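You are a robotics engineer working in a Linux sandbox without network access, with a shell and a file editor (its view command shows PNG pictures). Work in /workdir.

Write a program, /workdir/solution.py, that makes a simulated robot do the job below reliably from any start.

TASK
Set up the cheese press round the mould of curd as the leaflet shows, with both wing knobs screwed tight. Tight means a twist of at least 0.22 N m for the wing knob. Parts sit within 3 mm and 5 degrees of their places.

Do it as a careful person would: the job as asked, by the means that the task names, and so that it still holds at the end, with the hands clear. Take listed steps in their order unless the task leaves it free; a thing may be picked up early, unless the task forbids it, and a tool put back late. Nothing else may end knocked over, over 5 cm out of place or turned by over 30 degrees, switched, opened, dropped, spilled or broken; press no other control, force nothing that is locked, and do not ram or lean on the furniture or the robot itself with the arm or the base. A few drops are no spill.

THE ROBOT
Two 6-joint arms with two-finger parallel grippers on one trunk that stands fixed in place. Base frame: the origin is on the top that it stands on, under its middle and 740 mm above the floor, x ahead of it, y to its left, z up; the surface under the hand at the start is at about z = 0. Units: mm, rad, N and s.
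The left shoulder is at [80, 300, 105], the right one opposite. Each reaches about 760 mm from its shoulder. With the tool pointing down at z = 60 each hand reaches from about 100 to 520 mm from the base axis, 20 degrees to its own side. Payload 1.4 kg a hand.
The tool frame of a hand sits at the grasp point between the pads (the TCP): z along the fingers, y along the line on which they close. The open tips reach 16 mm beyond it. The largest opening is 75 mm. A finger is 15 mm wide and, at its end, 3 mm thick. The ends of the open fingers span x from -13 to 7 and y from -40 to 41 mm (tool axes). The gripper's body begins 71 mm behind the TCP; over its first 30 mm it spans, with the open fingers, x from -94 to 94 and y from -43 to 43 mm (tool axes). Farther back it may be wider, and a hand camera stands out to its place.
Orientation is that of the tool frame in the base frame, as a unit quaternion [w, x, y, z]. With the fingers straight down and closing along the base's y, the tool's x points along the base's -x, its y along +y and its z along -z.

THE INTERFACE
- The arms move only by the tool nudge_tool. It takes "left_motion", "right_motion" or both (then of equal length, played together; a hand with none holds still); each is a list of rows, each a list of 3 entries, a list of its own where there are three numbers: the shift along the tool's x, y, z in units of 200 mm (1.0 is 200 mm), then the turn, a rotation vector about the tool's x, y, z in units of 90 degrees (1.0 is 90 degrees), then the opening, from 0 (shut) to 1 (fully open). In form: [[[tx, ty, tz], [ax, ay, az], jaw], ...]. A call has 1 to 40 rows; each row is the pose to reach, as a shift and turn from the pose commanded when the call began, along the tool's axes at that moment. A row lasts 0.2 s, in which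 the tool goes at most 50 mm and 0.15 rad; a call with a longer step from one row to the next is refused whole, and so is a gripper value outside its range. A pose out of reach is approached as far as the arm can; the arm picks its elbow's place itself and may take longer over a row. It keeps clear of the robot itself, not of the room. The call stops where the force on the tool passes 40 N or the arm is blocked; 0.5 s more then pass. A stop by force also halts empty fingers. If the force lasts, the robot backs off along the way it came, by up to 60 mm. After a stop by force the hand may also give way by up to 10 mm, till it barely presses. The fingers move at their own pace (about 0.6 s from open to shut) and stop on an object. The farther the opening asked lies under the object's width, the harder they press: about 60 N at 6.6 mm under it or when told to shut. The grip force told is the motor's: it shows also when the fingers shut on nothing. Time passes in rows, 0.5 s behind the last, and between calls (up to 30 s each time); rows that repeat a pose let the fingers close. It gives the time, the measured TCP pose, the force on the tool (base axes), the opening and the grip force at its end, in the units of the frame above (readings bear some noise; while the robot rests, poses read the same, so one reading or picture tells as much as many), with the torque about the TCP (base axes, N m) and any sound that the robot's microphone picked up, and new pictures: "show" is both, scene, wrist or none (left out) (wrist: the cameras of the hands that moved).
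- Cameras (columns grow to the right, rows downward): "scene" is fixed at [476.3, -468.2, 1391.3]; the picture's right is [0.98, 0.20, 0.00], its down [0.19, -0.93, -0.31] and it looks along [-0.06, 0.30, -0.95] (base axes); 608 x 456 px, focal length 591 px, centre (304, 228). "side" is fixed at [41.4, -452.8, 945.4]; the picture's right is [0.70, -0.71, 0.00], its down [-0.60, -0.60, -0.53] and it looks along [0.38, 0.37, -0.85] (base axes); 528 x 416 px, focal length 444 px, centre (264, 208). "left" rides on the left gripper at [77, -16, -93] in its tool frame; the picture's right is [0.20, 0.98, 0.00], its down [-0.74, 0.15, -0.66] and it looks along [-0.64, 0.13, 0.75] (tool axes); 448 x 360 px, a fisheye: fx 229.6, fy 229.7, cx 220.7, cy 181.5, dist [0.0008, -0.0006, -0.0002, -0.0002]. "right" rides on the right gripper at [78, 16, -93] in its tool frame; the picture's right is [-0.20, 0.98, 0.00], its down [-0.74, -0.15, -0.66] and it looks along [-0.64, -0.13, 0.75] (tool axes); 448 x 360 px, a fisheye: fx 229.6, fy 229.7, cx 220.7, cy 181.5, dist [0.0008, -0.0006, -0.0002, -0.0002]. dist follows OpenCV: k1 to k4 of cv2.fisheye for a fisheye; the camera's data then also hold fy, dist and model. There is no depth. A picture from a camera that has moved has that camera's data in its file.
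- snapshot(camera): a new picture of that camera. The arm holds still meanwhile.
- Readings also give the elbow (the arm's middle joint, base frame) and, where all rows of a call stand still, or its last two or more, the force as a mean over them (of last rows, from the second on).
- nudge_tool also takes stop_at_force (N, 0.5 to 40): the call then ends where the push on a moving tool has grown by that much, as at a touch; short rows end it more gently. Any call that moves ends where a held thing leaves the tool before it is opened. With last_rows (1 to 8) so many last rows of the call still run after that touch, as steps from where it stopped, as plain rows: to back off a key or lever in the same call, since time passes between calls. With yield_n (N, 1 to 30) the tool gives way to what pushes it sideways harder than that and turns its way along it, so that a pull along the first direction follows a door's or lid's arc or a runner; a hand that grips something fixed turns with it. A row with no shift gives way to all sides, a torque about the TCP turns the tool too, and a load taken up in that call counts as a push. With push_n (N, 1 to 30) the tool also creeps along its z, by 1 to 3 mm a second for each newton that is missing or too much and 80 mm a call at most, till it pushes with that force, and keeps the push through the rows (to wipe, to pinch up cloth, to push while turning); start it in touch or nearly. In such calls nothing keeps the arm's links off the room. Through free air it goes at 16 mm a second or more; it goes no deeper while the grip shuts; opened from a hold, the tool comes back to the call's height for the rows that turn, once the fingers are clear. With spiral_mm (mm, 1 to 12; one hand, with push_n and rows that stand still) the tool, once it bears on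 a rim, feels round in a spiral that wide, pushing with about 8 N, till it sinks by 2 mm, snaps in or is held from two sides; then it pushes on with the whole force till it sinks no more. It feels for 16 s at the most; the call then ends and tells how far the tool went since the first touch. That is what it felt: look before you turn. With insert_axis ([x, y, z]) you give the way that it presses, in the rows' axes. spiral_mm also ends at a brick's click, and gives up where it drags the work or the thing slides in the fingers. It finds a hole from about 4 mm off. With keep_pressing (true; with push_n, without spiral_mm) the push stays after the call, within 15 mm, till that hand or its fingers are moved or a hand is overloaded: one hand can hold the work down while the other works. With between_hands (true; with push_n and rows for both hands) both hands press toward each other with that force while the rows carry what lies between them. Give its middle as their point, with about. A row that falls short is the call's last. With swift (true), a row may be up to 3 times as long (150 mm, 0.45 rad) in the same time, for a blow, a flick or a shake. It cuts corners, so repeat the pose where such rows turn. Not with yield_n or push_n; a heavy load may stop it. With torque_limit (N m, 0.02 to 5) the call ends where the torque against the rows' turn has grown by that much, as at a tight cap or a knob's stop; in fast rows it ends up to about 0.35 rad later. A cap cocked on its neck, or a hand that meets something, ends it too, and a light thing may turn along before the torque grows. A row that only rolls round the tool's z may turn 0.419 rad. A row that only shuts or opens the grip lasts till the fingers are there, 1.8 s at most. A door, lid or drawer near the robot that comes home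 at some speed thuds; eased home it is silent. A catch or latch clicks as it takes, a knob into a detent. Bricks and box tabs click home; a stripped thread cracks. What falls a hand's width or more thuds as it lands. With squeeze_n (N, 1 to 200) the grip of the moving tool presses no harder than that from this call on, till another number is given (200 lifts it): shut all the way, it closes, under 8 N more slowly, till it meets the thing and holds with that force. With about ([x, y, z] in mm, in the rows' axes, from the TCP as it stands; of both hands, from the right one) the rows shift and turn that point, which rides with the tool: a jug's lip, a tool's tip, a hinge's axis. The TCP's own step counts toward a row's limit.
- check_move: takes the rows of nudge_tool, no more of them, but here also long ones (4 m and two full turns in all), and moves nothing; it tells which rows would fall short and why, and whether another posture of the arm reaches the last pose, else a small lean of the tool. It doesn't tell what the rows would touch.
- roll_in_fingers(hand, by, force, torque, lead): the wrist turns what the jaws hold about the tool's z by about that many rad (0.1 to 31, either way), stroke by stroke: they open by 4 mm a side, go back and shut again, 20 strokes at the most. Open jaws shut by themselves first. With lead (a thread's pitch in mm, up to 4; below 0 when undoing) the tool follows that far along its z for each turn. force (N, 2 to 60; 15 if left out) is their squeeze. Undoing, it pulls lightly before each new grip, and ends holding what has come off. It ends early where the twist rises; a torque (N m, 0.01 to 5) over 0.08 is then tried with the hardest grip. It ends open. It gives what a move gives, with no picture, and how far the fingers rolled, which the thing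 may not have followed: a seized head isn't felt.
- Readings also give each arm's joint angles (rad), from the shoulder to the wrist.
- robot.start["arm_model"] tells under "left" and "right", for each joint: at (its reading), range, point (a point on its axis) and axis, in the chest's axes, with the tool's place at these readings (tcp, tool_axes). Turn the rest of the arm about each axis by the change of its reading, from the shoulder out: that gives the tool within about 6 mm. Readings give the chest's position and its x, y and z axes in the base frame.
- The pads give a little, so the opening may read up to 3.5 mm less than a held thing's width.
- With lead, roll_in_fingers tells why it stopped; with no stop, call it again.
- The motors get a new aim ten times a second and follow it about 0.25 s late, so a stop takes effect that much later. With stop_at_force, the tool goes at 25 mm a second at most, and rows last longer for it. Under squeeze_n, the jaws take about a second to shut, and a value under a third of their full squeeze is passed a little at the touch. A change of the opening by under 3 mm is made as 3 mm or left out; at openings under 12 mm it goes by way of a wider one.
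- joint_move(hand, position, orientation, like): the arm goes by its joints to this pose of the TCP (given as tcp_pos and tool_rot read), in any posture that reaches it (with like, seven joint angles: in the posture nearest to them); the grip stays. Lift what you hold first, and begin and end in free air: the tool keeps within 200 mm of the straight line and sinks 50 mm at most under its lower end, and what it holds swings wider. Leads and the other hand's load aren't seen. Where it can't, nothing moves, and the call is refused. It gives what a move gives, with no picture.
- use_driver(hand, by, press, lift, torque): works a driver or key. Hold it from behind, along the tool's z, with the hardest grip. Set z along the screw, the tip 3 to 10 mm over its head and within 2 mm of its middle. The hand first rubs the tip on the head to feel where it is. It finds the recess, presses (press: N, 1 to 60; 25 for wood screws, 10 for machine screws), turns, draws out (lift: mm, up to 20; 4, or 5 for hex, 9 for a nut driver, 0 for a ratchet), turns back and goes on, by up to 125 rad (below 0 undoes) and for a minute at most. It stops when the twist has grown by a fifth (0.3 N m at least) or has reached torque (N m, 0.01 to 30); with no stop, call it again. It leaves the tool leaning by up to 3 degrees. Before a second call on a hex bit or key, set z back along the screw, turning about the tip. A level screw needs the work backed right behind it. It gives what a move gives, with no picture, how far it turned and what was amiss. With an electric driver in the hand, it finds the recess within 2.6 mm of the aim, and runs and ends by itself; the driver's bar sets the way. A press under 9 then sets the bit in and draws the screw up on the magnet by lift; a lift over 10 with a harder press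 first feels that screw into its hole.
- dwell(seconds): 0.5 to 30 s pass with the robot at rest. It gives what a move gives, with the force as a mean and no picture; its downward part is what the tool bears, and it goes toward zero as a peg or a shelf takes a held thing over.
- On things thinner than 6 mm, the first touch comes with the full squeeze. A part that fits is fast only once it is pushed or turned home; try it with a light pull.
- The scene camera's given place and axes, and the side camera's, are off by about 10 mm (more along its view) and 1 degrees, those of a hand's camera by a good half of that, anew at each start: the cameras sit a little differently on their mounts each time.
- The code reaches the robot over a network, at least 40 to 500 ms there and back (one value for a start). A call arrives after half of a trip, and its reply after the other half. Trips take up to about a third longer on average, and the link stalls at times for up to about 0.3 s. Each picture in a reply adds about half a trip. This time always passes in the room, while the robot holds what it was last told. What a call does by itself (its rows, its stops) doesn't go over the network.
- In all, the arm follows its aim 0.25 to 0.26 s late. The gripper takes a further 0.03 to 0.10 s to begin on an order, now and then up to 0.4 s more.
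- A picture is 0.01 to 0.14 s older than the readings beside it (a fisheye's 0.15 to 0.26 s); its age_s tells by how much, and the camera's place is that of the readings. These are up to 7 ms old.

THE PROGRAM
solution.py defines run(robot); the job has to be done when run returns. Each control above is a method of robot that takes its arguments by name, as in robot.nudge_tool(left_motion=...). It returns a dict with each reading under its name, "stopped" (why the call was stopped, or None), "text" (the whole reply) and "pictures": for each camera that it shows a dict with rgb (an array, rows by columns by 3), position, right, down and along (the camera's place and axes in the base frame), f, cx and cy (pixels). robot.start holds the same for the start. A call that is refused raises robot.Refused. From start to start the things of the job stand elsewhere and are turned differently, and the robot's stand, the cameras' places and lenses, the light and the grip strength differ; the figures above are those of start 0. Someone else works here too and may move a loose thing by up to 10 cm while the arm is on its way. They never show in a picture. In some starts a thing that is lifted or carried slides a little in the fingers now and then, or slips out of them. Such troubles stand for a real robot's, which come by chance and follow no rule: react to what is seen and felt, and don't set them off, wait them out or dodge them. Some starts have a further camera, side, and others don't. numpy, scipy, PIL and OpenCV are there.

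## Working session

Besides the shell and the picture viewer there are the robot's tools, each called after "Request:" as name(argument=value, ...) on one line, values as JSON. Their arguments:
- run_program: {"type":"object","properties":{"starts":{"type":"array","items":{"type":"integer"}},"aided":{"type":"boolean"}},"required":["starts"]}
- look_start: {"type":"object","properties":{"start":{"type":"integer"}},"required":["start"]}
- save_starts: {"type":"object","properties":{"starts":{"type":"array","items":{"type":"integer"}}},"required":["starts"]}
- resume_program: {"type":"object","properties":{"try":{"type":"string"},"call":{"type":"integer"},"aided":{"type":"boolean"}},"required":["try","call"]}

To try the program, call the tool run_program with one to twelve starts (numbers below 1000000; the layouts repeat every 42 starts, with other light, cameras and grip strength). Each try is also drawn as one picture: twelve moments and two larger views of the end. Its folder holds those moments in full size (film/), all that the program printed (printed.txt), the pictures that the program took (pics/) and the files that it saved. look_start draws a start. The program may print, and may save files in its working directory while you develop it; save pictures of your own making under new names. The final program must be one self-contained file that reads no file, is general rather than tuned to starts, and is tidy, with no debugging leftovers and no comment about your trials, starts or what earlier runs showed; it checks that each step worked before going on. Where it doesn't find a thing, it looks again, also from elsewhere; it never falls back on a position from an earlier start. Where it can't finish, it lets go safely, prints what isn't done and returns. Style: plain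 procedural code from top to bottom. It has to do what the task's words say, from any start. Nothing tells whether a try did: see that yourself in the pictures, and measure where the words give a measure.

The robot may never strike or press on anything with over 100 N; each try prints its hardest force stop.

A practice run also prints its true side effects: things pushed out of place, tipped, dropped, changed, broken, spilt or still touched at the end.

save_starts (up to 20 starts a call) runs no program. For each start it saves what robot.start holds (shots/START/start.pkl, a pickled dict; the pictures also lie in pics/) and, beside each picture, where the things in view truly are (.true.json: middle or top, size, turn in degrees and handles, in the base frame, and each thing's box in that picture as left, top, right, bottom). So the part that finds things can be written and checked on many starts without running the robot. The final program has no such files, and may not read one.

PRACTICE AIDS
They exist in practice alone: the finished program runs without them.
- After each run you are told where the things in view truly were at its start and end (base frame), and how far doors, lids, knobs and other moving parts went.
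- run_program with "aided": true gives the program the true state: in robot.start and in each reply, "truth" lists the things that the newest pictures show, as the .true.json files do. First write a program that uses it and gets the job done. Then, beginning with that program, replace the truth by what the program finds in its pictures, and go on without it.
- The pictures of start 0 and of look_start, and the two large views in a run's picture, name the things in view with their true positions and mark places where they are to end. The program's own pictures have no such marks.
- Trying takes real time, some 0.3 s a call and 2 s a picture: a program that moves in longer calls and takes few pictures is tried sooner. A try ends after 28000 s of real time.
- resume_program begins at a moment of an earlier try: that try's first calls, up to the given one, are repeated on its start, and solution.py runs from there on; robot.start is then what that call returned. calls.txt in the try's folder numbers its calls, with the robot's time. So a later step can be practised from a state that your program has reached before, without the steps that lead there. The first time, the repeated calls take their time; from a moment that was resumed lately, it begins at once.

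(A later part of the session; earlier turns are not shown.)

```bash
cd /workdir && cat src/j_steps.py
```

```text
# ---------------------------------------------------------------- taking a part

def level_off(name, eye):
    """Takes a part that is seen to lie nearly flat on the top or on its stand to lie exactly so."""
    T, kind = world(name), kind_of(name)
    if angle_between(T[:3, 2], UP) < 2.5 * DEG:
        T[:3, :3] = turn_onto(T[:3, 2], UP) @ T[:3, :3]
    elif kind.endswith("bar") or kind == "washer":
        return
    misses = np.array(LEVELS.get(kind, (0,))) - apply(T, MODELS[kind].corners)[:, 2].min()
    miss, ray = misses[np.abs(misses).argmin()], middle_of(name) - eye
    if abs(miss) < 3.5 or misses.min() > 0:
        rest_at(name, shift(*ray * miss / min(ray[2], -0.5 * norm(ray))) @ T, 1.5)
        may_lean(name)


def grip_part(name, plan):
    """Brings the open fingers round a part, guided by the hand's camera, and shuts them on it."""
    hand, grip, arm = plan.hand, plan.grasp, arms[plan.hand]
    if not np.isfinite(plan.cost):
        raise Setback(f"there is no way to take the {name}")
    park(OTHER[hand])
    kind, parent = kind_of(name), frames[name].parent
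    rest_at(name, world(name) @ plan.symmetry, 3, parent, 2.5 if kind in LEVELS else 0.3, (2 if parent else 0.2) * DEG)
    may_lean(name)
    expected = world(name)

    def tool(back):
        return unrolled(kind, world(name)) @ grip.T @ shift(0, 0, -back)

    standoffs = np.array([shift(0, 0, up) @ tool(back) for back, up in ((85, 25), (80, 0), (60, 0))])
    qs = joints_for(hand, standoffs)
    good = joint_room(qs) > 0.05
    good[good] = clearance(hand, qs[good], hand_balls(hand, 75)) > 15
    travel(hand, standoffs[np.r_[good[:-1], True].argmax()], max(opening_for(grip.width), 50))
    sight(hand, name)
    if way_length(expected, world(name)) > 40:
        raise Setback(f"the {name} has moved")
    level_off(name, world(hand + " camera")[:3, 3])
    glide(hand, tool(28), 20, jaws=opening_for(grip.width) / 75)
    sight(hand, name)
    glide(hand, tool(12), 8)
    settle(hand, tool(12), 1.5, tries=2)
    glide(hand, tool(0), 6)
    settle(hand, tool(0), 1.0, tries=2)
    if grip.press:
        glide(hand, shift(0, 0, -grip.press) @ tool(0), 1.5, learn=False)
    set_jaws(hand, 0)
    if arm.gap > grip.width + 3:
        set_jaws(hand, opening_for(grip.width))
        glide(hand, shift(0, 0, 2.5) @ world(hand), 2)
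        set_jaws(hand, 0)
    note("closed", name, round(arm.gap, 1), (inv(grip.T) @ inv(world(name)) @ world(hand))[:3, 3])  #D
    if abs(arm.gap - grip.width + 1) > 4:
        let_go(hand, opening_for(grip.width))
        shaken(name, 6)
        raise Setback(f"the fingers didn't close on the {name}")
    grasped = inv(world(name)) @ world(hand)
    across, play = grip.T[:3, 1], 4 * DEG * (kind == "knob" or 0.1 < abs(grip.T[2, 1]) < 0.9)
    if not play:
        grasped[:3, :3] = turn_onto(grasped[:3, 1], across) @ grasped[:3, :3]
    grasped[:3, 3] -= across * (across @ (grasped[:3, 3] - grip.T[:3, 3]))
    put(name, world(hand) @ inv(grasped), (0.8, 0.8, play, play), hand, kind)
    slid(name, 1.5)
    arm.held, arm.weight, arm.held_gap, arm.width = name, WEIGHT[kind], arm.gap, grip.width


def holds(hand):
    arm = arms[hand]
    return arm.gap > max(0.95 * arm.held_gap - 2.5, 0.5)


def check_hold(hand):
    if not holds(hand):
        raise Setback(f"the {arms[hand].held} has slipped out")


def lift(hand, height):
    qs = straight(hand, world(hand), shift(0, 0, height) @ world(hand), 8)
    drive(hand, qs)
    check_hold(hand)
    check_arrival(hand, qs[-1])


def let_go(hand, opening, parent=None):
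    """Opens the fingers and draws them back."""
    arm, name = arms[hand], arms[hand].held
    if name:
        rest_at(name, world(name), 1.5, parent, 1.5, 1 * DEG)
        arm.held = None
        drive(hand, [arm.q], learn=False)
    set_jaws(hand, opening)
    glide(hand, stand_off(hand, world(hand), [(45, 0), (32, 0), (28, 10), (15, 20), (0, 22), (12, 0)]), 14)


# ---------------------------------------------------------------- putting a part in its seat

STACK = ["dish", "mould", "follower", "block"]
PLAY_OF_MOULD = dict(follower=1.0, block=2.5)


def seat_pose(seat, way, height=None):
    """The part's pose over its seat, upright and turned the given way, with its foot at that height."""
    guide = world(seat.guide)
    place = apply(guide, np.array([seat.x, 0, seat.guide_z]))
    return pose(rz(heading(guide[:3, 0])), (*place[:2], seat.height() if height is None else height)) @ way


def make_seat(kind, guide, guide_z, support, support_z, x=0.0, drops=(0,)):
    """A seat: the part goes in at the height `guide_z` of its guide and comes to rest at `support_z` on its support."""
    ways, costs = turns(2 if kind in ("dish", "wooden_bar", "metal_bar") else 24), 0.0
    if kind == "dish":
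        outward = -(world(guide) @ ways)[:, 0, 1]
        costs = np.where(outward > 0.5, np.inf, 0)
    leans = dict(washer=(0, 6, 12, 17), spring=(0, 3)).get(kind, (0,))
    return Record(guide=guide, guide_z=guide_z, x=x, drops=drops,
                  ways=np.array([way @ pose(ry(-lean * DEG)) for lean in leans for way in ways]),
                  way_costs=np.concatenate([costs + np.full(len(ways), 0.12 * lean) for lean in leans]),
                  entry=lambda: world(guide)[2, 3] + guide_z, height=lambda: world(support)[2, 3] + support_z)


def second_eye(hand, mouths, poses):
    """Brings the other hand's camera to see the mouths of a seat from the side. Returns the cameras to go by."""
    targets = [mouth + [x, y, 6] for mouth in mouths for x, y in ((-16, 0), (16, 0), (0, -16), (0, 16))]
    across = mouths.mean(0) - world(hand + " camera")[:3, 3]
    return [OTHER[hand], hand] if go_and_see(OTHER[hand], targets, 200, 0.5, across, poses) else [hand]


def plumb(name, tool, height, rock=0.0):
    """The tool's pose that has the held part upright, or rocked a little, at that height and right under where it is."""
    ideal, now = tool(height) @ frames[name].T, world(name)
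    turn = rz(rotvec(now[:3, :3] @ ideal[:3, :3].T)[2])
    return pose(turn @ ideal[:3, :3] @ ry(rock), (*now[:2, 3], height)) @ inv(frames[name].T)


def off_guide(name, seat):
    """How far sideways a part's holes are from the guides that should run through them."""
    holes = holes_of(frames[name].kind)
    return norm((apply(world(name), holes)[:, None] - apply(seat_pose(seat, np.eye(4)), holes))[..., :2]).min(1).max()


def runs_free(hand, name, seat, tool, lowest, cameras):
    """Whether a part that seems to have entered slides on, and is then seen on its guide rather than beside it."""
    aim = min(max(seat.entry() - 22, lowest), world(name)[2, 3])
    glide(hand, plumb(name, tool, aim), 4, learn=False)
    slid(name, 2.0)
    for camera in cameras:
        look(camera, name, seat.guide)
    ends = apply(world(name), holes_of(frames[name].kind))[:, 2]
    note("runs free", ends - seat.entry(), round(aim - seat.entry()), round(off_guide(name, seat), 1))  #D
    return ends.max() < max(aim + 5, seat.entry() - 14) and off_guide(name, seat) < (5 if name.endswith("bar") else 7.5)


def lower_into(hand, name, seat, enter):
    """Brings the held part over its seat, lines it up by sight, and lowers it into the mouth. Returns the tool's pose for
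    each height of the part, the height over the seat at which the part is to be let go, and the cameras that watch it."""
    arm, kind, cameras = arms[hand], frames[name].kind, [hand]

    def tool(height):
        return seat_pose(seat, seat.ways[way], height) @ inv(frames[name].T)

    def holes():
        return apply(frames[name].T, holes_of(kind))

    see_held(hand, 1.0)
    for _ in range(3):
        held_as = frames[name].T
        cost, way, drop = (v[0] for v in place_costs(hand, name, seat, inv(held_as)[None], [arm.width], 2))
        note("place", name, "cost", round(cost, 2), "drop", drop)  #D
        if not np.isfinite(cost):
            raise Setback(f"the {name} can't be put in as it is held")
        travel(hand, tool(seat.entry() + 20))
        check_hold(hand)
        see_held(hand, 2.0)
        if way_length(held_as, frames[name].T) < 30:
            break
    for attempt in range(4):
        if attempt == (kind in STACK):
            cameras = second_eye(hand, apply(tool(seat.entry()), holes()), [tool(seat.entry()), tool(seat.height() + drop)])
        glide(hand, tool(seat.entry() + 10), 8)
        for _ in range(4):
            if kind.endswith("bar"):
                see_from_above(name)
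            seen = [look(camera, name, seat.guide).get(seat.guide, SEEN) for camera in cameras]
            if max(seen) < 0.6 * SEEN:
                raise Setback("the press isn't where it was")
            off = settle(hand, tool(seat.entry() + 6), 2.5, holes(), tries=0)
            settle(hand, tool(seat.entry() + 6), 0.6, holes())
            note("lined up", len(cameras), round(off, 1), (apply(world(hand), holes()) - apply(tool(seat.entry()), holes())).round(1).tolist())  #D
            dev_rel(name)  #D
            if off < 2.5:
                break
        check_hold(hand)
        if enter(hand, name, tool, holes(), seat):
            if kind in (*STACK, "knob") or runs_free(hand, name, seat, tool, seat.height() + drop + 2, cameras):
                return tool, drop, cameras
        glide(hand, tool(seat.entry() + 12), 6)
        check_hold(hand)
        shaken("base", 1.5)
        lose_posture(hand)
        see_held(hand, 2.0)
    raise Setback(f"the {name} doesn't go in")


def circling(radius):
    """A path, in complex numbers, that spirals out from zero, goes round and comes back."""
    steps = np.arange(20)
    return radius * np.minimum(1, np.minimum(steps + 1, 19 - steps) / 4) * np.exp(1j * steps * np.pi / 4)


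def feel_in(hand, name, tool, holes, seat, radii=(2.0, 3.5, 5.0, 6.5, 8.0)):
    """Lowers the part on to the mouth of its seat and, if it stays there, rubs it round till it sinks in."""
    arm, entry = arms[hand], seat.entry()
    depth = np.clip(entry - seat.height(), 6, 8)

    def sunk():
        note("sunk", (apply(world(hand), holes) - apply(tool(entry), holes)).round(1).tolist(), link.reply[hand + "_contact_force"])  #D
        return (apply(tool(entry), holes) - apply(world(hand), holes))[:, 2]

    glide(hand, tool(entry + 2), 3)
    settle(hand, tool(entry + 2), 0.6, holes, tries=2)
    glide(hand, tool(entry - depth), 2.5, learn=False)
    depths = first = sunk()
    for radius in (*radii, None):
        if depths.min() > 0.55 * depth or (depths - first).min() > 4.5:
            return True
        sway, press = circling(radius or 0), give(hand, arm.q, -1.5 * UP, holes[depths.argmin()])
        if np.ptp(depths) > 4.5:
            pivot = apply(world(hand), holes[depths.argmax()])
            level = shift(*(pivot - apply(tool(entry - 3), holes[depths.argmax()]))[:2], 0) @ tool(entry - 3)
            path = [about(pivot, 0.6 * off.imag / ROD_X) @ level for off in sway]
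        else:
            path = [shift(off.real, off.imag, 0) @ tool(entry - 3) for off in sway]
        if radius:
            drive(hand, joints_for(hand, np.array(path)), press, learn=False)
            depths = sunk()
    return False


def slide_down(hand, name, tool, goal):
    """Lowers a part along its guide, giving way sideways. Where it sticks, it is eased up and rocked on down."""
    stuck = 0
    while world(name)[2, 3] > goal + 4:
        height = world(name)[2, 3]
        aim = max(goal, height - 14)
        glide(hand, plumb(name, tool, aim), 5, learn=False)
        note("down", round(world(name)[2, 3] - aim, 1), "lean", round(angle_between(world(name)[:3, 2], (tool(0) @ frames[name].T)[:3, 2]) / DEG, 1), link.reply[hand + "_contact_force"])  #D
        if world(name)[2, 3] > max(aim + 0.55 * (height - aim), goal + 4):
            stuck += 1
            if stuck > 4:
                return False
            see_held(hand, 1.5)
            height = world(name)[2, 3] + 3
            glide(hand, plumb(name, tool, height), 3, learn=False)
            rocking = [plumb(name, tool, max(goal, height - 1.3 * k), 2 * DEG * np.sin(k * np.pi / 2)) for k in range(1, 13)]
            drive(hand, joints_for(hand, np.array(rocking)), learn=False)
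    return True


def off_middle(name):
    """How far, and which way, a part of the stack stands off the press's middle."""
    return world("base")[:2, :2] @ apply(inv(world("base")) @ world(name), HEIGHT[name] / 2 * UP)[:2]


def stack_under(name):
    return STACK[:STACK.index(name)] if name in STACK else []


def true_up(hand, name, seat, tool, height, cameras):
    """Where its seat leaves a part some play, brings it by sight to the press's middle, upright and rightly turned. If the
    mould under it stands off the middle, the part first goes beyond by that play, to draw the mould along."""
    marks = np.array(dict(dish=[(-60, 0, 0), (60, 0, 0)], pin=[(0, 0, 0), (0, 0, 76)]).get(name, [(0, 0, 0)]), float)
    for attempt in range(5):
        slid(name, 0.7)
        for part in stack_under(name):
            shaken(part, 0.8)
        for camera in cameras:
            look(camera, name, seat.guide)
            if name == "dish":
                aim_spout(link.view, 12)
        inward = (apply(world("base"), height * UP) - seat_pose(seat, np.eye(4))[:3, 3])[:2] * (name in STACK)
        if name in PLAY_OF_MOULD and attempt < 3 and norm(off_middle("mould")) > 1.7:
            inward -= unit(off_middle("mould")) * PLAY_OF_MOULD[name]
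        goal = shift(*inward, 0) @ tool(height)
        note("true up", (apply(world(name), marks) - apply(goal @ frames[name].T, marks)).round(1).tolist(), [off_middle(part).round(1).tolist() for part in stack_under(name)])  #D
        if settle(hand, goal, 0.9, apply(frames[name].T, marks), tries=0) < 0.9:
            break
        settle(hand, goal, 0.5, apply(frames[name].T, marks))


def see_seated(cameras, name, seat):
    """Looks how a part has come to rest: in its seat, caught on the way down, or with one end beside its rod. Returns
    how well it is seen."""
    bar, seen = name.endswith("bar"), []
    for camera in cameras[::-1]:
        ideal = seat_pose(seat, np.eye(4))
        yaw = heading((inv(ideal) @ world(name))[:3, 0])
        ideal = ideal @ pose(rz(yaw - bar * wrap(yaw, np.pi)))
        caught = [ideal @ pose(ry(lean * DEG), up * UP) for up in np.arange(0, seat.entry() - seat.height() + 5, 4) for lean in (0, -3, 3, -6, 6)[:1 + 4 * bar]]
        beside = [about(foot, angle * DEG) @ ideal for foot in rod_feet(world("base")) for angle in (-6, 6) if bar]
        seen.append(look(camera, name, guesses=np.array([world(name), *caught, *beside]))[name])
    note("placed", name, "seen", np.array(seen), (inv(world("base")) @ world(name))[:3, 3], "high", round(world(name)[2, 3] - seat.height(), 1), "lean", round(angle_between(world(name)[:3, 2], UP) / DEG, 1))  #D
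    return max(seen)


def take_as_seated(name, seat, mm=1.5):
    yaw = heading((world(name) @ inv(seat_pose(seat, np.eye(4))))[:3, 0])
    rest_at(name, seat_pose(seat, pose(rz(yaw))), mm, "base", 1.5, (3 if name == "pin" else 1) * DEG)


def set_home(hand, name, seat, tool, drop, cameras):
    """Slides the held part from the mouth of its seat on down, lets it go, and tells whether it is then seen there."""
    arm, drop = arms[hand], min(drop, max(world(name)[2, 3] - seat.height(), seat.drops[0]))
    if slide_down(hand, name, tool, seat.height() + drop + 2):
        if seat.guide_z < ROD_TOP:
            true_up(hand, name, seat, tool, seat.height() + drop + 2, cameras)
        arm.weight *= 0.5
        glide(hand, plumb(name, tool, seat.height() + drop - 2 * (drop == 0)), 2, learn=False)
    note("seated", (world(hand) - tool(seat.height()))[:3, 3], link.reply[hand + "_contact_force"])  #D
    let_go(hand, opening_for(arm.width) - 6, "base")
    take_as_seated(name, seat)
    for part in ["base", *stack_under(name)]:
        shaken(part, 0.9)
    return see_seated(cameras, name, seat) > 1.3 * SEEN


def on_guide(name, seat):
    """Whether a part is in the mouth of its seat, or lower down in it."""
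    if frames[name].kind is None:
        return False
    over = world(name)[2, 3] - seat.height()
    return off_guide(name, seat) < 7 and -12 < over < max(seat.entry() - seat.height() - 2, 3.5) and world(name)[2, 2] > 0.96


def misfit(name, seat):
    """How far a part is from its place, as a share of what is good enough to leave. The block answers for the whole stack."""
    T, ideal = world(name), seat_pose(seat, np.eye(4))
    if seat.guide_z < ROD_TOP:
        offs = [(apply(T, HEIGHT[kind_of(name)] / 2 * UP) - ideal[:3, 3])[:2]] + [off_middle(part) for part in STACK[1:] if name == "block"]
        sideways = norm(offs).max() / 2.3
    else:
        sideways = off_guide(name, seat) / 4.5
    turn = abs(wrap(heading(T[:3, 0]) - heading(ideal[:3, 0]), np.pi)) * (name == "dish")
    note("misfit", round(sideways, 2), round(T[2, 3] - ideal[2, 3], 1), round(angle_between(T[:3, 2], UP) / DEG, 1), round(turn / DEG, 1))  #D
    return max(sideways, (T[2, 3] - ideal[2, 3]) / 2.8, angle_between(T[:3, 2], UP) / (3.2 * DEG), turn / (2.6 * DEG))


def see_from_side(name, seat, least=SEEN):
    """Looks at a part in the press once more, square to the last line of sight. A washer may lie anywhere along the bar."""
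    hand = go_to_see([middle_of(name) + HEIGHT[kind_of(name)] / 2 * UP], 170, 0.6, middle_of(name) - world(link.view.camera)[:3, 3])
    shaken(name, 0.5)
    seen = see_seated([hand] if hand else link.cameras, name, seat)
    if seen < 0.45 and kind_of(name) == "washer" and hand:
        strays = [shift(x - seat.x, y, 0) for x in range(-80, 81, 5) for y in range(-10, 11, 5) if x * np.sign(seat.x) > -70]
        seen = look(hand, name, guesses=np.array([world(name), *(seat_pose(seat, np.eye(4)) @ strays)]))[name]
    if seen < least:
        forget(name)
        raise Setback(f"the {name} isn't seen in its seat")


def adjust(name, seat):
    """Grips a part that sits badly, eases it up and sets it home again."""
    plan = plan_grasp(name)
    hand = plan.hand
    grip_part(name, plan)
    lift(hand, 3)
    turn = heading(world(name)[:3, 0]) - heading(world(seat.guide)[:3, 0])
    way = pose(rz(turn if kind_of(name) in ROUND else turn - wrap(turn, np.pi)))

    def tool(height):
        return seat_pose(seat, way, height) @ inv(frames[name].T)

    drop = min(seat.drops, key=lambda drop: strain(hand, tool(seat.height() + drop)[None, None], np.array([plan.grasp.width]), -6, [name], bold=1)[0] + 0.05 * drop)
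    cameras = second_eye(hand, seat_pose(seat, way, seat.entry())[None, :3, 3], [world(hand)]) if name == "pin" else [hand]
    return set_home(hand, name, seat, tool, drop, cameras)


def make_sure(name, seat, seen):
    """Checks that a part sits well, looking again where in doubt, and corrects it if it doesn't."""
    for attempt in range(6):
        if name == "dish":
            see_spout()
        elif not seen or misfit(name, seat) > (0.6 if name == "pin" else 1):
            see_from_side(name, seat)
        if misfit(name, seat) < (1 + 0.08 * attempt if attempt < 5 else 1.8):
            return rest_at(name, pose(rz(heading(world(name)[:3, 0])), (*world(name)[:2, 3], seat.height())), 0.6, "base")
        if attempt == 5 or not on_guide(name, seat):
            break
        seen = adjust(name, seat)
    raise Setback(f"the {name} doesn't sit well")


# ---------------------------------------------------------------- fetching a part, and setting it aside

def set_down(hand, name, where, drop=0, tip=0):
    """Sets the held part down at a pose, or lets it fall there from a little higher, with the hand tipped forward."""
    def tool(up):
        return shift(0, 0, drop + up) @ where @ inv(frames[name].T) @ pose(ry(tip))

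    park(OTHER[hand])
    see_held(hand, 0.5)
    travel(hand, tool(30))
    check_hold(hand)
    see_held(hand, 1.5)
    glide(hand, tool(6), 8)
    settle(hand, tool(5), 1.5, tries=1)
    glide(hand, tool(-1), 3, learn=False)
    let_go(hand, opening_for(arms[hand].width))
    rest_at(name, where, 4)


def put_aside(hand):
    """Sets the held part down at the handiest free spot."""
    name = arms[hand].held
    ways = [(0, 0), (4, 0), (8, 0), (8, 15), (11, 30), (14, 45), (14, 0), (22, 0)]
    for (drop, tip), batch in itertools.product(ways, stopovers(name)):
        places = np.concatenate([where @ SYMMETRY[kind_of(name)] for where in batch])
        at = shift(0, 0, drop) @ places @ inv(frames[name].T) @ pose(ry(tip * DEG))
        costs = strain(hand, np.stack([at, at @ shift(0, 0, -22), shift(0, 0, 30) @ at], 1), np.full(len(at), arms[hand].width), 0, [name], bold=1)
        if costs.min() < 12 and not (tip and kind_of(name) not in ("washer", "spring", "knob", "pin")):
            return set_down(hand, name, places[costs.argmin()], drop, tip * DEG)
    raise Setback(f"there is no room to set the {name} down")


def shove(name, plan):
    """Pushes a part out into the open with the shut fingers, and finds it again."""
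    hand, expected = plan.hand, middle_of(name)
    park(OTHER[hand])
    set_jaws(hand, 0)
    travel(hand, shift(0, 0, 40) @ plan.tool)
    sight(hand, name)
    start = shift(*(middle_of(name) - expected)[:2], 0) @ plan.tool
    for up in (18, 0):
        glide(hand, shift(0, 0, up) @ start, 6)
        settle(hand, shift(0, 0, up) @ start, 1.5, tries=2)
    glide(hand, shift(*60 * plan.way) @ start, 6, learn=False)
    glide(hand, shift(*55 * plan.way + 40 * UP) @ start, 8)
    rest_at(name, shift(*48 * plan.way) @ world(name), 10)
    travel(hand, PARKED[hand])
    set_jaws(hand, 75)
    forget(name)
    find([name])
    if name not in things():
        raise Setback(f"the {name} isn't found")


def vetted(planner, *arguments):
    """A plan that the robot would carry out: near to its own body it is asked, and what it refuses is planned anew."""
    for _ in range(15):
        plan = planner(*arguments)
        if not np.isfinite(plan.cost) or plan.poses[:, 0, 3].min() > 190:
            break
        park(OTHER[plan.hand])
        if would_reach(plan.hand, plan.poses, plan.opening + 4):
            break
        arms[plan.hand].mishaps += [plan.tool] * (1 + int(plan.cost / 6))
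    return plan


def fetch(name, seat):
    """Takes a part with a grasp that suits its seat, if need be after setting it down elsewhere; returns the hand."""
    if name == "dish":
        see_spout()
    for attempt in range(6):
        if not frames[name].parent:
            level_off(name, middle_of(name) + UP)
        plan = vetted(plan_transfer, name, seat)
        push = vetted(plan_shove, name) if plan.pick_cost > (6 if attempt == 0 else 15) else None
        if push and push.cost < 1.5 * plan.pick_cost:
            note("shove", name, push.hand, round(push.cost, 1), round(plan.pick_cost, 1), push.way, push.tool[:3, 2:].T)  #D
            shove(name, push)
            continue
        note("plan", name, plan.hand, "cost", round(plan.cost, 2), "tilt", round(np.degrees(np.arccos(-plan.grasp.T[2, 2]))), plan.grasp.T[:3, 3], None if plan.spot is None else plan.spot[:3, 2:].T)  #D
        grip_part(name, plan)
        lift(plan.hand, lift_for(kind_of(name), world(name)))
        if plan.spot is None:
            return plan.hand
        set_down(plan.hand, name, plan.spot)
    raise Setback(f"no grasp of the {name} suits its seat")
```

```bash
cd /workdir && cat src/y_run.py src/z_dev.py src/x_dev.py dev.py t65.py build.py
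```

```text
# ---------------------------------------------------------------- the job

PARTS = ["dish", "mould", "follower", "block", "wooden_bar", "spring 1", "spring 2", "metal_bar", "washer 1", "washer 2", "knob 1", "knob 2", "pin"]


def seat_of(name):
    kind, x = kind_of(name), ROD_X if name.endswith("1") else -ROD_X
    if kind == "dish":
        return make_seat(kind, "base", RING_TOP, "base", PLATE_TOP)
    if kind == "mould":
        return make_seat(kind, "dish", 10, "dish", DISH_FLOOR)
    if kind == "follower":
        return make_seat(kind, "mould", HEIGHT["mould"], "mould", CURD_TOP, drops=(0, 4, 8))
    if kind == "block":
        return make_seat(kind, "follower", HEIGHT["follower"], "follower", FOLLOWER_BOSS)
    if kind == "wooden_bar":
        return make_seat(kind, "base", ROD_TOP, "block", HEIGHT["block"], drops=(0, 4, 12, 25, 40))
    if kind == "spring":
        return make_seat(kind, "base", ROD_TOP, "wooden_bar", HEIGHT["wooden_bar"], x, drops=(0, 10, 25, 40))
    if kind == "metal_bar":
        return make_seat(kind, "base", ROD_TOP, "spring 1", HEIGHT["spring"], drops=(0, 6, 12))
    if kind == "washer":
        return make_seat(kind, "base", ROD_TOP, "metal_bar", HEIGHT["metal_bar"], x, drops=(4, 8, 12))
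    if kind == "knob":
        return make_seat(kind, "base", ROD_TOP, "base", ROD_TOP - 2.3, x)
    return make_seat(kind, "metal_bar", HEIGHT["metal_bar"], "wooden_bar", HEIGHT["wooden_bar"], drops=(0, 10, 20))


def release(hand):
    """Empties a hand: a part is left in its seat if it is in, and else set aside."""
    arm, name = arms[hand], arms[hand].held
    if arm.jaw > 0.1:
        return
    set_jaws(hand, 0)
    seat = name and seat_of(name)
    if name and not holds(hand):
        arm.held = None
        if off_guide(name, seat) < 8:
            take_as_seated(name, seat)
        else:
            forget(name)
    elif name and not on_guide(name, seat):
        at_mouth = off_guide(name, seat) < 14 and world(name)[2, 3] < seat.entry() + 10
        if not (at_mouth and withstands_pull(hand, frames[name].T[:3, 3])):
            return put_aside(hand)
        take_as_seated(name, seat)
        arm.held = None
    let_go(hand, min(arm.gap + 18, 75), "base")


def recover(name):
    """After a setback: empties the hands, and looks afresh where the press and the part are. A part that lies nowhere
    about is sought in its seat."""
    for hand, arm in arms.items():
        arm.mishaps.append(world(hand))
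        lose_posture(hand)
    if "base" in things():
        find_press()
    for hand in SIDE:
        release(hand)
    if name not in PARTS:
        return
    seat = seat_of(name)
    if not frames[name].parent:
        frames[name].witnesses.clear()
        if name in things():
            shaken(name, 5)
        find([name])
        if name in things():
            return
        take_as_seated(name, seat)
    loosen(name, 1, 1, 0, 30 * DEG * (kind_of(name) == "knob"))
    see_from_side(name, seat, 1.3 * SEEN)


def survey(_):
    find(["base", "leaflet", "board", *PARTS])
    dev_survey()  #D
    if "base" not in things():
        raise Setback("the base of the press isn't found")
    link.base_goal = handier_base()


def set_base(_):
    """Draws the base within reach if need be, and takes the farther rod to be the first."""
    if link.base_goal is not None:
        draw_base_near(link.base_goal)
    if norm(rod_feet(world("base"))).argmax() == 0:
        rest_at("base", world("base") @ pose(rz(np.pi)), 2)


def fit(name):
    """Puts a part in its place; a knob is screwed down to its washer."""
    if name not in things():
        raise Setback(f"the {name} isn't found")
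    seat, seen = seat_of(name), True
    if kind_of(name) == "knob":
        if not on_guide(name, seat):
            start_thread(fetch(name, seat), name, seat)
            dev_step("turn " + name)  #D
        if DEV.half: return  #D
        return screw_down(name, False)
    if not on_guide(name, seat):
        hand = fetch(name, seat)
        seen = set_home(hand, name, seat, *lower_into(hand, name, seat, feel_in))
    make_sure(name, seat, seen)


def tighten(name):
    if not on_guide(name, seat_of(name)):
        fit(name)
    screw_down(name, True)


STEPS = ([(survey, "parts"), (set_base, "base")] + [(fit, name) for name in PARTS[:-1]]
         + [(tighten, "knob 2"), (tighten, "knob 1"), (fit, "pin")])


def persist(step, name):
    """Does a step, putting things to rights after each setback, and tells whether it has worked."""
    for arm in arms.values():
        arm.mishaps.clear()
    for attempt in range(16):
        try:
            if attempt:
                recover(name)
            step(name)
            return True
        except Exception as why:
            print(f"{step.__name__} {name}: {why}")
            dev_setback(why)  #D
    return False


def stand_clear():
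    for action, hand in itertools.product((release, park), SIDE):
        try:
            action(hand)
        except Setback as why:
            print(why)


def run(robot):
    link.robot, link.reply = robot, robot.start
    link.cameras = [camera for camera in robot.start["pictures"] if camera not in SIDE]
    for hand in SIDE:
        add_hand(hand, read_joints(robot.start, hand), robot.start[hand + "_finger_gap"])
    for name in ["base", "leaflet", "board", *PARTS]:
        forget(name)
    todo = list(STEPS)
    dev_start(robot, todo)  #D
    while todo and persist(*todo[0]):
        dev_truth(todo[0][1])  #D
        todo.pop(0)
        dev_step(todo and f"{todo[0][0].__name__} {todo[0][1]}", todo)  #D
    stand_clear()
    print("Not done: " + ", ".join(f"{step.__name__} {name}" for step, name in todo) if todo else "The press is set up.")


# ---------------------------------------------------------------- development only
import glob, os, pickle, sys, time
sys.path.insert(0, "/workdir")
np.set_printoptions(precision=2, suppress=True, linewidth=170, floatmode="maxprec")
KIND = __import__('collections').defaultdict(lambda: 'other', {'cheese press base': 'base', 'whey dish': 'dish', 'curd mould': 'mould', 'follower disc': 'follower', 'pusher block': 'block', 'wooden pressing bar': 'wooden_bar', 'metal cross bar': 'metal_bar', 'press spring': 'spring', 'nylon washer': 'washer', 'wing knob': 'knob', 'gauge pin': 'pin', 'peg board': 'board', 'bar rest': 'rest', 'leaflet': 'leaflet'})
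DEV = Record(older=[], calls=0, views=0, truth=[], start=None, offline=False, cap=3600, wall=5700, t0=time.time())


class Counting:
    def __init__(self, robot): self.robot = robot
    def __getattr__(self, key):
        f = getattr(self.robot, key)
        if not callable(f) or key == "Refused": return f
        def call(**kw):
            r = f(**kw); DEV.calls += 1
            if r.get("clock", 0) > DEV.cap or time.time() - DEV.t0 > DEV.wall: note("OUT OF TIME"); raise SystemExit
            if key == "snapshot" and r.get("truth"): DEV.older = (DEV.truth + DEV.older)[:60]; DEV.truth = r["truth"]
            return r
        return call


def note(*a):
    if DEV.offline: return
    with open("log.txt", "a") as f: print(f"[{DEV.calls} {link.reply.get('clock', 0):.0f}s]", *a, file=f)


def dev_setback(why):
    import traceback
    note("SETBACK", why, "" if isinstance(why, Setback) else "EXCEPTION " + traceback.format_exc())


def truth_pose(t):
    k = KIND[t['name']]; c = np.array(t['centre']); yaw = t['yaw'] * DEG
    if t['tilt'] > 60:
        return shift(c[0], c[1], 0) @ pose(rz(yaw)) @ RESTING[k][-1]
    T = pose(rz(yaw), [c[0], c[1], t['foot_top_z'][0]])
    if k == 'wooden_bar' and t['tilt'] > 2:
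        to = rz(-yaw) @ (np.array([260, 130 if c[1] > -50 else -130, 0]) - c)
        if t['tilt'] > 15: return pose(rz(yaw) @ rx(np.sign((rz(-yaw) @ [1, 0, 0])[1]) * t['tilt'] * DEG), c) @ shift(0, 0, -9.1)
        return pose(rz(yaw) @ ry(-np.sign(to[0]) * t['tilt'] * DEG), c) @ shift(0, 0, -9.1)
    return T @ shift(0, 8, 0) if k == 'dish' else T


def draw(view, names, s=2, rgb=None, crop=None, gamma=0.8, colours={}):
    im = (np.clip((view.rgb if rgb is None else rgb) / 255., 0, 1) ** gamma * 255).astype(np.uint8)[..., ::-1]
    im = cv2.resize(im, None, fx=s, fy=s, interpolation=cv2.INTER_CUBIC)
    for n in names:
        e = outline(view, n, 3.5)
        if len(e.points) < 1: continue
        for p in linearise(e)[0]: cv2.circle(im, tuple(((p + 0.5) * s * 16 - 8).astype(int)), 10 if s < 3 else 16, colours.get(n, (0, 255, 0)), -1, cv2.LINE_AA, 4)
    if crop is not None:
        c, r = crop; x0, y0 = int((c[0] - r) * s), int((c[1] - r) * s); w = int(2 * r * s)
        im = cv2.copyMakeBorder(im, w, w, w, w, 0)[y0 + w:y0 + 2 * w, x0 + w:x0 + 2 * w]
    return im[::-1, ::-1].copy() if view.fisheye else im


def dev_state():
    return dict(frames=frames, arms=arms, cov=belief.cov, calls=DEV.calls, views=DEV.views, extra={k: v for k, v in vars(link).items() if k not in ("robot", "reply", "view")})


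def load_state(s):
    frames.clear(); frames.update(s["frames"]); arms.clear(); arms.update(s["arms"]); belief.cov = s["cov"]
    for a in arms.values(): a.mishaps = getattr(a, "mishaps", [])
    DEV.calls, DEV.views = s["calls"], s["views"]; vars(link).update(s.get("extra", {}))


def trace_view(view, found, wanted):
    if DEV.offline: return
    DEV.views += 1; os.makedirs("dbg", exist_ok=True); tag = f"dbg/{DEV.views:03d}_{view.camera.split()[0]}"
    s = dev_state(); s["cov"] = s["cov"].astype(np.float32)
    pickle.dump(dict(state=s, picture={**view.picture, "rgb": cv2.imencode(".png", view.picture["rgb"])[1]}, camera=view.camera, found=found, truth=DEV.truth), open(tag + ".pkl", "wb"))
    low = {n: round(a, 2) for n, a in found.items() if a < 0.3 or n in wanted[:2]}
    if found and "knob" not in str(wanted) or min(low.values(), default=1) < 0.4: note("look", DEV.views, view.camera.split()[0], len(found), low)


def dev_truth(name):
    if name not in things(): return
    for t in DEV.truth:
        if KIND[t["name"]] in (frames[name].kind, "base") and (t["centre"][2] > 35 or name == "base"):
            note("  truth", KIND[t["name"]], t["centre"], t["foot_top_z"], t["yaw"], t["tilt"])
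    note("  mine", world(name)[:3, 3], round(heading(world(name)[:3, 0]) / DEG, 1), "base", world("base")[:3, 3], round(heading(world("base")[:3, 0]) / DEG, 1))


def dev_step(name, todo=None):
    os.makedirs("ck", exist_ok=True)
    if todo is not None: DEV.left = len(todo)
    pickle.dump(dict(state=dev_state(), left=DEV.left, q={h: arms[h].q for h in arms}, clock=link.reply["clock"]), open(f"ck/{DEV.calls}.pkl", "wb"))
    note("=====", name, "checkpoint", DEV.calls, "cpu", round(time.process_time()), "wall", round(time.time() - DEV.t0), "MB", __import__("resource").getrusage(0).ru_maxrss // 1024)


def dev_start(robot, todo):
    link.robot = Counting(robot)
    if robot.start["clock"] > 0.5:
        best = None
        for f in glob.glob(open("/workdir/resume.txt").read().strip() + "/ck/*.pkl"):
            c = pickle.load(open(f, "rb")); d = sum(np.abs(c["q"][h] - read_joints(robot.start, h)).sum() for h in SIDE) + 1e-4 * abs(c["clock"] - robot.start["clock"])
            if best is None or d < best[0]: best = d, c, f
        load_state(best[1]["state"]); print("resumed", best[2], best[0]); take_readings(robot.start)
        del todo[:len(todo) - best[1]["left"]]
    if os.path.exists("/workdir/probe.py"): exec(open("/workdir/probe.py").read(), globals()); raise SystemExit
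    DEV.half = os.path.exists("/workdir/half.txt")
    if DEV.half: todo[:] = [s if s[0] is not tighten else (lambda name: None, s[1]) for s in todo]; DEV.cap, DEV.wall = 2400, 2700
    DEV.left = len(todo); DEV.first = robot.start.get("truth") or []


def dev_survey():
    out = {}
    for n in things():
        ts = [norm(np.array(t["centre"]) - middle_of(n)) for t in DEV.first + DEV.truth + DEV.older if KIND[t["name"]] == kind_of(n)]
        if ts: out[n] = round(min(ts))
    note("survey", out)


def dev_move(hand, was, part):
    arm = arms[hand]
    if np.abs(part[-1][0] - arm.q).max() > 7 * DEG: note("LAG", (part[-1][0] - arm.q) / DEG, link.reply["text"][:300].replace("\n", " "))
    with open("moves.pkl", "ab") as f:
        pickle.dump(dict(hand=hand, call=DEV.calls, q0=was[0], c0=was[1], rows=np.array([c for c, _ in part]), q=arm.q, held=arm.held, load=load_give(hand, arm.q), stopped=link.reply["stopped"], force=link.reply[hand + "_contact_force"], torque=link.reply[hand + "_torque"]), f)


def dev_rel(name):
    ts = {KIND[t["name"]]: t for t in sorted(DEV.truth, key=lambda t: -norm(np.array(t["centre"]) - world(name)[:3, 3]))}
    k = frames[name].kind
    if k in ts and "base" in ts:
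        mine = apply(world(name), MODELS[k].middle) - world("base")[:3, 3]; true = np.array(ts[k]["centre"]) - [*ts["base"]["centre"][:2], 0]
        note("   belief - truth", (mine - true).round(0))


def knob_truth():
    return " ".join(f"{KIND[t['name']][0]}{t['centre'][0]:.0f},{t['centre'][1]:.0f},{t['foot_top_z'][0]:.0f}/{t['yaw']:.0f}" for t in DEV.truth if KIND[t["name"]] in ("base",) or (KIND[t["name"]] == "knob" and t["centre"][2] > 100))
import sys,glob,pickle,json,time,os
sys.path.insert(0,'/workdir')
_files=[f for f in sorted(glob.glob('/workdir/src/[a-z]_*.py'))]
for _f in _files: exec(compile(open(_f).read(),_f,'exec'))
from mont import mont
np.set_printoptions(precision=2,suppress=True,linewidth=170)
def all_truth(s,extra=()):
    import truth as tr
    out=tr.truth(s%42 if s!=60 else 60)
    for t in extra:
        if not any(o['name']==t['name'] and np.linalg.norm(np.array(o['centre'])-t['centre'])<3 for o in out): out.append(t)
    return out
def clear():
    frames.clear(); arms.clear(); belief.cov=np.zeros((0,0))
def put_truth(things,sig=(0.4,0.2,0.1*DEG,0.4*DEG)):
    names=[]
    for t in things:
        k=KIND[t['name']]
        if k not in MODELS or 3<t['tilt']<60: continue
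        n=k if k not in('spring','washer','knob') else f"{k} {1+sum(x.startswith(k) for x in names)}"
        if n in names: continue
        put(n,truth_pose(t),sig,None,k); names.append(n)
    return names
def read_q(r,h):
    w,x,y,z=r[h+'_tool_rot']; T=pose(Rotation.from_quat([x,y,z,w]).as_matrix(),r[h+'_tcp_pos']); return ik(h,T)
def campose(p): 
    U,_,V=np.linalg.svd(np.array([p['right'],p['down'],p['along']]).T); return pose(U@V,p['position'])
DEV.offline=True
def load_look(f):
    d=pickle.load(open(f,'rb')); load_state(d['state']); belief.cov=belief.cov.astype(float)
    p=dict(d['picture']); p['rgb']=cv2.imdecode(p['rgb'],1); v=make_view(d["camera"],p); v.picture=p; v.witness=f
    return v,d
from dev import *
run=sys.argv[1]; name=sys.argv[3]; a,b=map(int,sys.argv[2].split('-'))
for i in range(a,b+1):
    f=glob.glob(f'runs/{run}/dbg/{i:03d}_*.pkl')[0]; v,d=load_look(f); fr=frames[name]
    ts=[t for t in d['truth'] if KIND[t['name']]==kind_of(name)]; ts.sort(key=lambda t:norm(np.array(t['centre'])-middle_of(name)))
    b_=[t for t in d['truth'] if KIND[t['name']]=='base']
    cov=belief.cov[np.ix_(fr.block[:3],fr.block[:3])]; R=fr.T[:3,:3]
    print(os.path.basename(f),fr.parent,'in hand',fr.T[:3,3].round(1),'axis',fr.T[:3,2].round(2),'sd',np.sqrt(np.diag(R@cov@R.T)).round(1),'mine',middle_of(name).round(1),'true',ts[0]['centre'] if ts else None, ts[0]['tilt'] if ts else None,'base',world('base')[:3,3].round(1),b_[0]['centre'] if b_ else None,'cam',frames['right camera'].T[:3,3].round(1))
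#!/usr/bin/env python3
import sys,glob,re
mode=sys.argv[1] if len(sys.argv)>1 else 'dev'
text=''
for f in sorted(glob.glob('/workdir/src/[a-z]_*.py')):
    if mode=='final' and f.endswith('_dev.py'): continue
    text+=open(f).read()
if mode=='final': text=''.join(l for l in text.splitlines(True) if not l.rstrip().endswith('#D'))
else: text='import os\nos.environ["OMP_NUM_THREADS"]=os.environ["OPENBLAS_NUM_THREADS"]="1"\n'+text
compile(text,'solution.py','exec')
open('/workdir/solution.py','w').write(text); print(mode,text.count('\n'),'lines')
```

```bash
cd /workdir && ./py t65.py 058_start131 70-84 'spring 1' 2>&1 | cut -c1-230; W=170 ./lg 058_start131 '= fit spring' | head -50
```

```text
070_left.pkl None in hand [352.  485.   -0.2] axis [-0. -0.  1.] sd [1.  0.8 0.2] mine [352.2 485.1  18.9] true [326.0, 485.0, 19.0] 0 base [415.   91.1  -2.2] [394.0, 92.0, 112.0] cam [ 76.2  12.3 -92.3]
071_left.pkl left in hand [12.6 -0.  25.4] axis [-0.68 -0.01 -0.74] sd [0.4 0.2 0.5] mine [354.5 485.2  51.4] true [327.0, 485.0, 51.0] 0 base [415.   91.1  -2.2] [394.0, 92.0, 112.0] cam [ 76.2  12.3 -92.3]
072_left.pkl left in hand [12.6 -0.  25.4] axis [-0.68 -0.01 -0.74] sd [1.9 0.6 1.8] mine [413.2 185.8 259.2] true [391.0, 186.0, 247.0] 0 base [415.2  91.2  -2.2] [394.0, 92.0, 112.0] cam [ 76.2  12.3 -92.3]
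073_left.pkl left in hand [17.3 -0.1 19.2] axis [-0.89 -0.01 -0.45] sd [0.2 0.2 0.4] mine [412.4 185.8 259.4] true [391.0, 186.0, 247.0] 1 base [415.2  91.2  -2.2] [394.0, 92.0, 112.0] cam [ 76.2  12.3 -92.3]
074_left.pkl left in hand [13.9 -0.2 18.5] axis [-0.88 -0.01 -0.48] sd [0.8 0.2 0.8] mine [413.1 187.6 262.3] true [396.0, 187.0, 248.0] 20 base [415.2  91.2  -2.2] [394.0, 92.0, 112.0] cam [ 76.2  12.3 -92.3]
075_left.pkl left in hand [13.3 -0.1 19.6] axis [-0.88 -0.01 -0.48] sd [0.3 0.2 0.5] mine [414.3 187.5 262.4] true [396.0, 188.0, 248.0] 20 base [415.1  91.   -2.2] [394.0, 92.0, 112.0] cam [ 76.2  12.3 -92.3]
076_right.pkl left in hand [13.3 -0.1 19.6] axis [-0.88 -0.01 -0.48] sd [0.3 0.2 0.5] mine [413.7 187.2 259.4] true [396.0, 187.0, 245.0] 20 base [415.2  91.   -2.2] [394.0, 92.0, 112.0] cam [ 76.2  12.3 -92.4]
077_left.pkl left in hand [13.2 -0.1 19.7] axis [-0.88 -0.01 -0.48] sd [0.3 0.2 0.5] mine [413.9 187.3 259.8] true [396.0, 187.0, 245.0] 20 base [415.3  91.   -2.1] [394.0, 92.0, 112.0] cam [ 76.2  12.3 -92.3]
078_right.pkl left in hand [13.3 -0.1 19.7] axis [-0.88 -0.01 -0.48] sd [0.3 0.2 0.5] mine [417.5 183.5 251.8] true [399.0, 184.0, 237.0] 20 base [415.3  91.   -2.1] [394.0, 92.0, 112.0] cam [ 76.2  12.3 -92.3]
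079_left.pkl left in hand [13.1 -0.1 19.9] axis [-0.88 -0.01 -0.48] sd [0.3 0.1 0.4] mine [417.6 183.5 251.6] true [399.0, 184.0, 237.0] 20 base [415.3  91.1  -2.1] [394.0, 92.0, 112.0] cam [ 76.2  12.2 -92.2]
080_right.pkl left in hand [13.1 -0.1 19.8] axis [-0.88 -0.01 -0.48] sd [0.3 0.1 0.4] mine [416.  184.8 250.9] true [398.0, 185.0, 237.0] 27 base [415.3  91.   -2.1] [394.0, 92.0, 112.0] cam [ 76.2  12.2 -92.2]
081_left.pkl left in hand [13.1 -0.1 19.8] axis [-0.88 -0.01 -0.48] sd [0.3 0.1 0.4] mine [415.6 184.5 251.2] true [398.0, 185.0, 237.0] 27 base [415.3  91.1  -2.1] [394.0, 92.0, 112.0] cam [ 76.3  12.2 -92.2]
082_right.pkl left in hand [13.1 -0.1 19.8] axis [-0.88 -0.01 -0.48] sd [0.3 0.1 0.4] mine [415.8 185.2 251.1] true [398.0, 185.0, 237.0] 27 base [415.3  91.1  -2.1] [394.0, 92.0, 112.0] cam [ 76.3  12.2 -92.2]
083_left.pkl left in hand [13.1 -0.1 19.8] axis [-0.88 -0.01 -0.48] sd [0.3 0.1 0.4] mine [415.6 184.7 251.1] true [398.0, 185.0, 237.0] 27 base [415.4  91.2  -2.1] [394.0, 92.0, 112.0] cam [ 76.3  12.2 -92.2]
084_right.pkl left in hand [14.6 -0.2 19.8] axis [-0.87 -0.01 -0.49] sd [0.4 0.6 0.6] mine [425.9 179.7 225.8] true [410.0, 180.0, 213.0] 29 base [415.4  91.2  -2.1] [394.0, 92.0, 112.0] cam [ 76.3  12.2 -92.2]
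[221 ===== fit spring 1 checkpoint 221 cpu 57 wall 564 MB 323
[221 plan spring 1 left cost 1.23 tilt 42 [-8.1 0. 28.34] None
[224 look 69 left 5 {'spring 1': 0.88}
[226 look 70 left 5 {'spring 1': 0.76}
[229 closed spring 1 21.1 [ 0.14 -0.43 1.44]
[231 look 71 left 3 {'spring 1': 0.58}
[231 place spring 1 cost 0.48 drop 0
[233 look 72 left 5 {'spring 1': 0.25}
[234 look 73 left 5 {'spring 1': 0.41}
[234 place spring 1 cost 0.46 drop 0
[236 look 74 left 4 {'spring 1': 0.43}
[237 look 75 left 4 {'spring 1': 0.49}
[240 look 76 right 4 {'base': 0.52, 'spring 1': 0.21}
[241 look 77 left 4 {'base': 0.68, 'spring 1': 0.4}
[244 lined up 2 6.4 [[5.7, -2.5, 12.4]]
[244 belief - truth [-0. -2. 9.]
[245 look 78 right 4 {'base': 0.54, 'spring 1': 0.25}
[246 look 79 left 4 {'base': 0.68, 'spring 1': 0.38}
[249 lined up 2 7.1 [[3.9, -1.1, 11.8]]
[249 belief - truth [-5. 2. 16.]
[250 look 80 right 4 {'base': 0.58, 'spring 1': 0.25}
[251 look 81 left 4 {'base': 0.67, 'spring 1': 0.3}
[254 lined up 2 5 [[4.3, -0.9, 11.8]]
[254 belief - truth [-3. 1. 16.]
[255 look 82 right 4 {'base': 0.5, 'spring 1': 0.28}
[256 look 83 left 4 {'base': 0.66, 'spring 1': 0.29}
[259 lined up 2 4.9 [[4.2, -1.1, 11.7]]
[259 belief - truth [-4. 1. 16.]
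[263 sunk [[7.7, -2.5, 4.3]] [3.3, -1.1, 2.3]
[264 sunk [[8.4, -2.3, 2.4]] [4.2, -1.2, 2]
[265 sunk [[8.9, -3.6, -0.2]] [6.8, -2.4, 1.8]
[267 look 84 right 4 {'base': 0.53, 'spring 1': 0.47}
[268 look 85 left 4 {'base': 0.68, 'spring 1': 0.43}
[268 runs free [-13.36] -22 15.9
[270 look 86 left 4 {'spring 1': 0.52}
[272 look 87 right 4 {'base': 0.56, 'spring 1': 0.26}
[273 look 88 left 4 {'base': 0.69, 'spring 1': 0.44}
[276 lined up 2 5.9 [[5.2, -1.8, 12.8]]
[276 belief - truth [-3. 0. 17.]
[277 look 89 right 4 {'base': 0.61, 'spring 1': 0.23}
[278 look 90 left 4 {'base': 0.69, 'spring 1': 0.39}
[281 lined up 2 6.3 [[5.5, -2.1, 12.8]]
[281 belief - truth [-4. -0. 20.]
[282 look 91 right 4 {'base': 0.61, 'spring 1': 0.21}
[283 look 92 left 4 {'base': 0.7, 'spring 1': 0.45}
[286 lined up 2 6.5 [[5.5, -2.3, 12.9]]
[286 belief - truth [-4. -0. 20.]
[287 look 93 right 4 {'base': 0.62, 'spring 1': 0.24}
[288 look 94 left 4 {'base': 0.7, 'spring 1': 0.37}
[291 lined up 2 6.5 [[5.4, -2.2, 12.7]]
```

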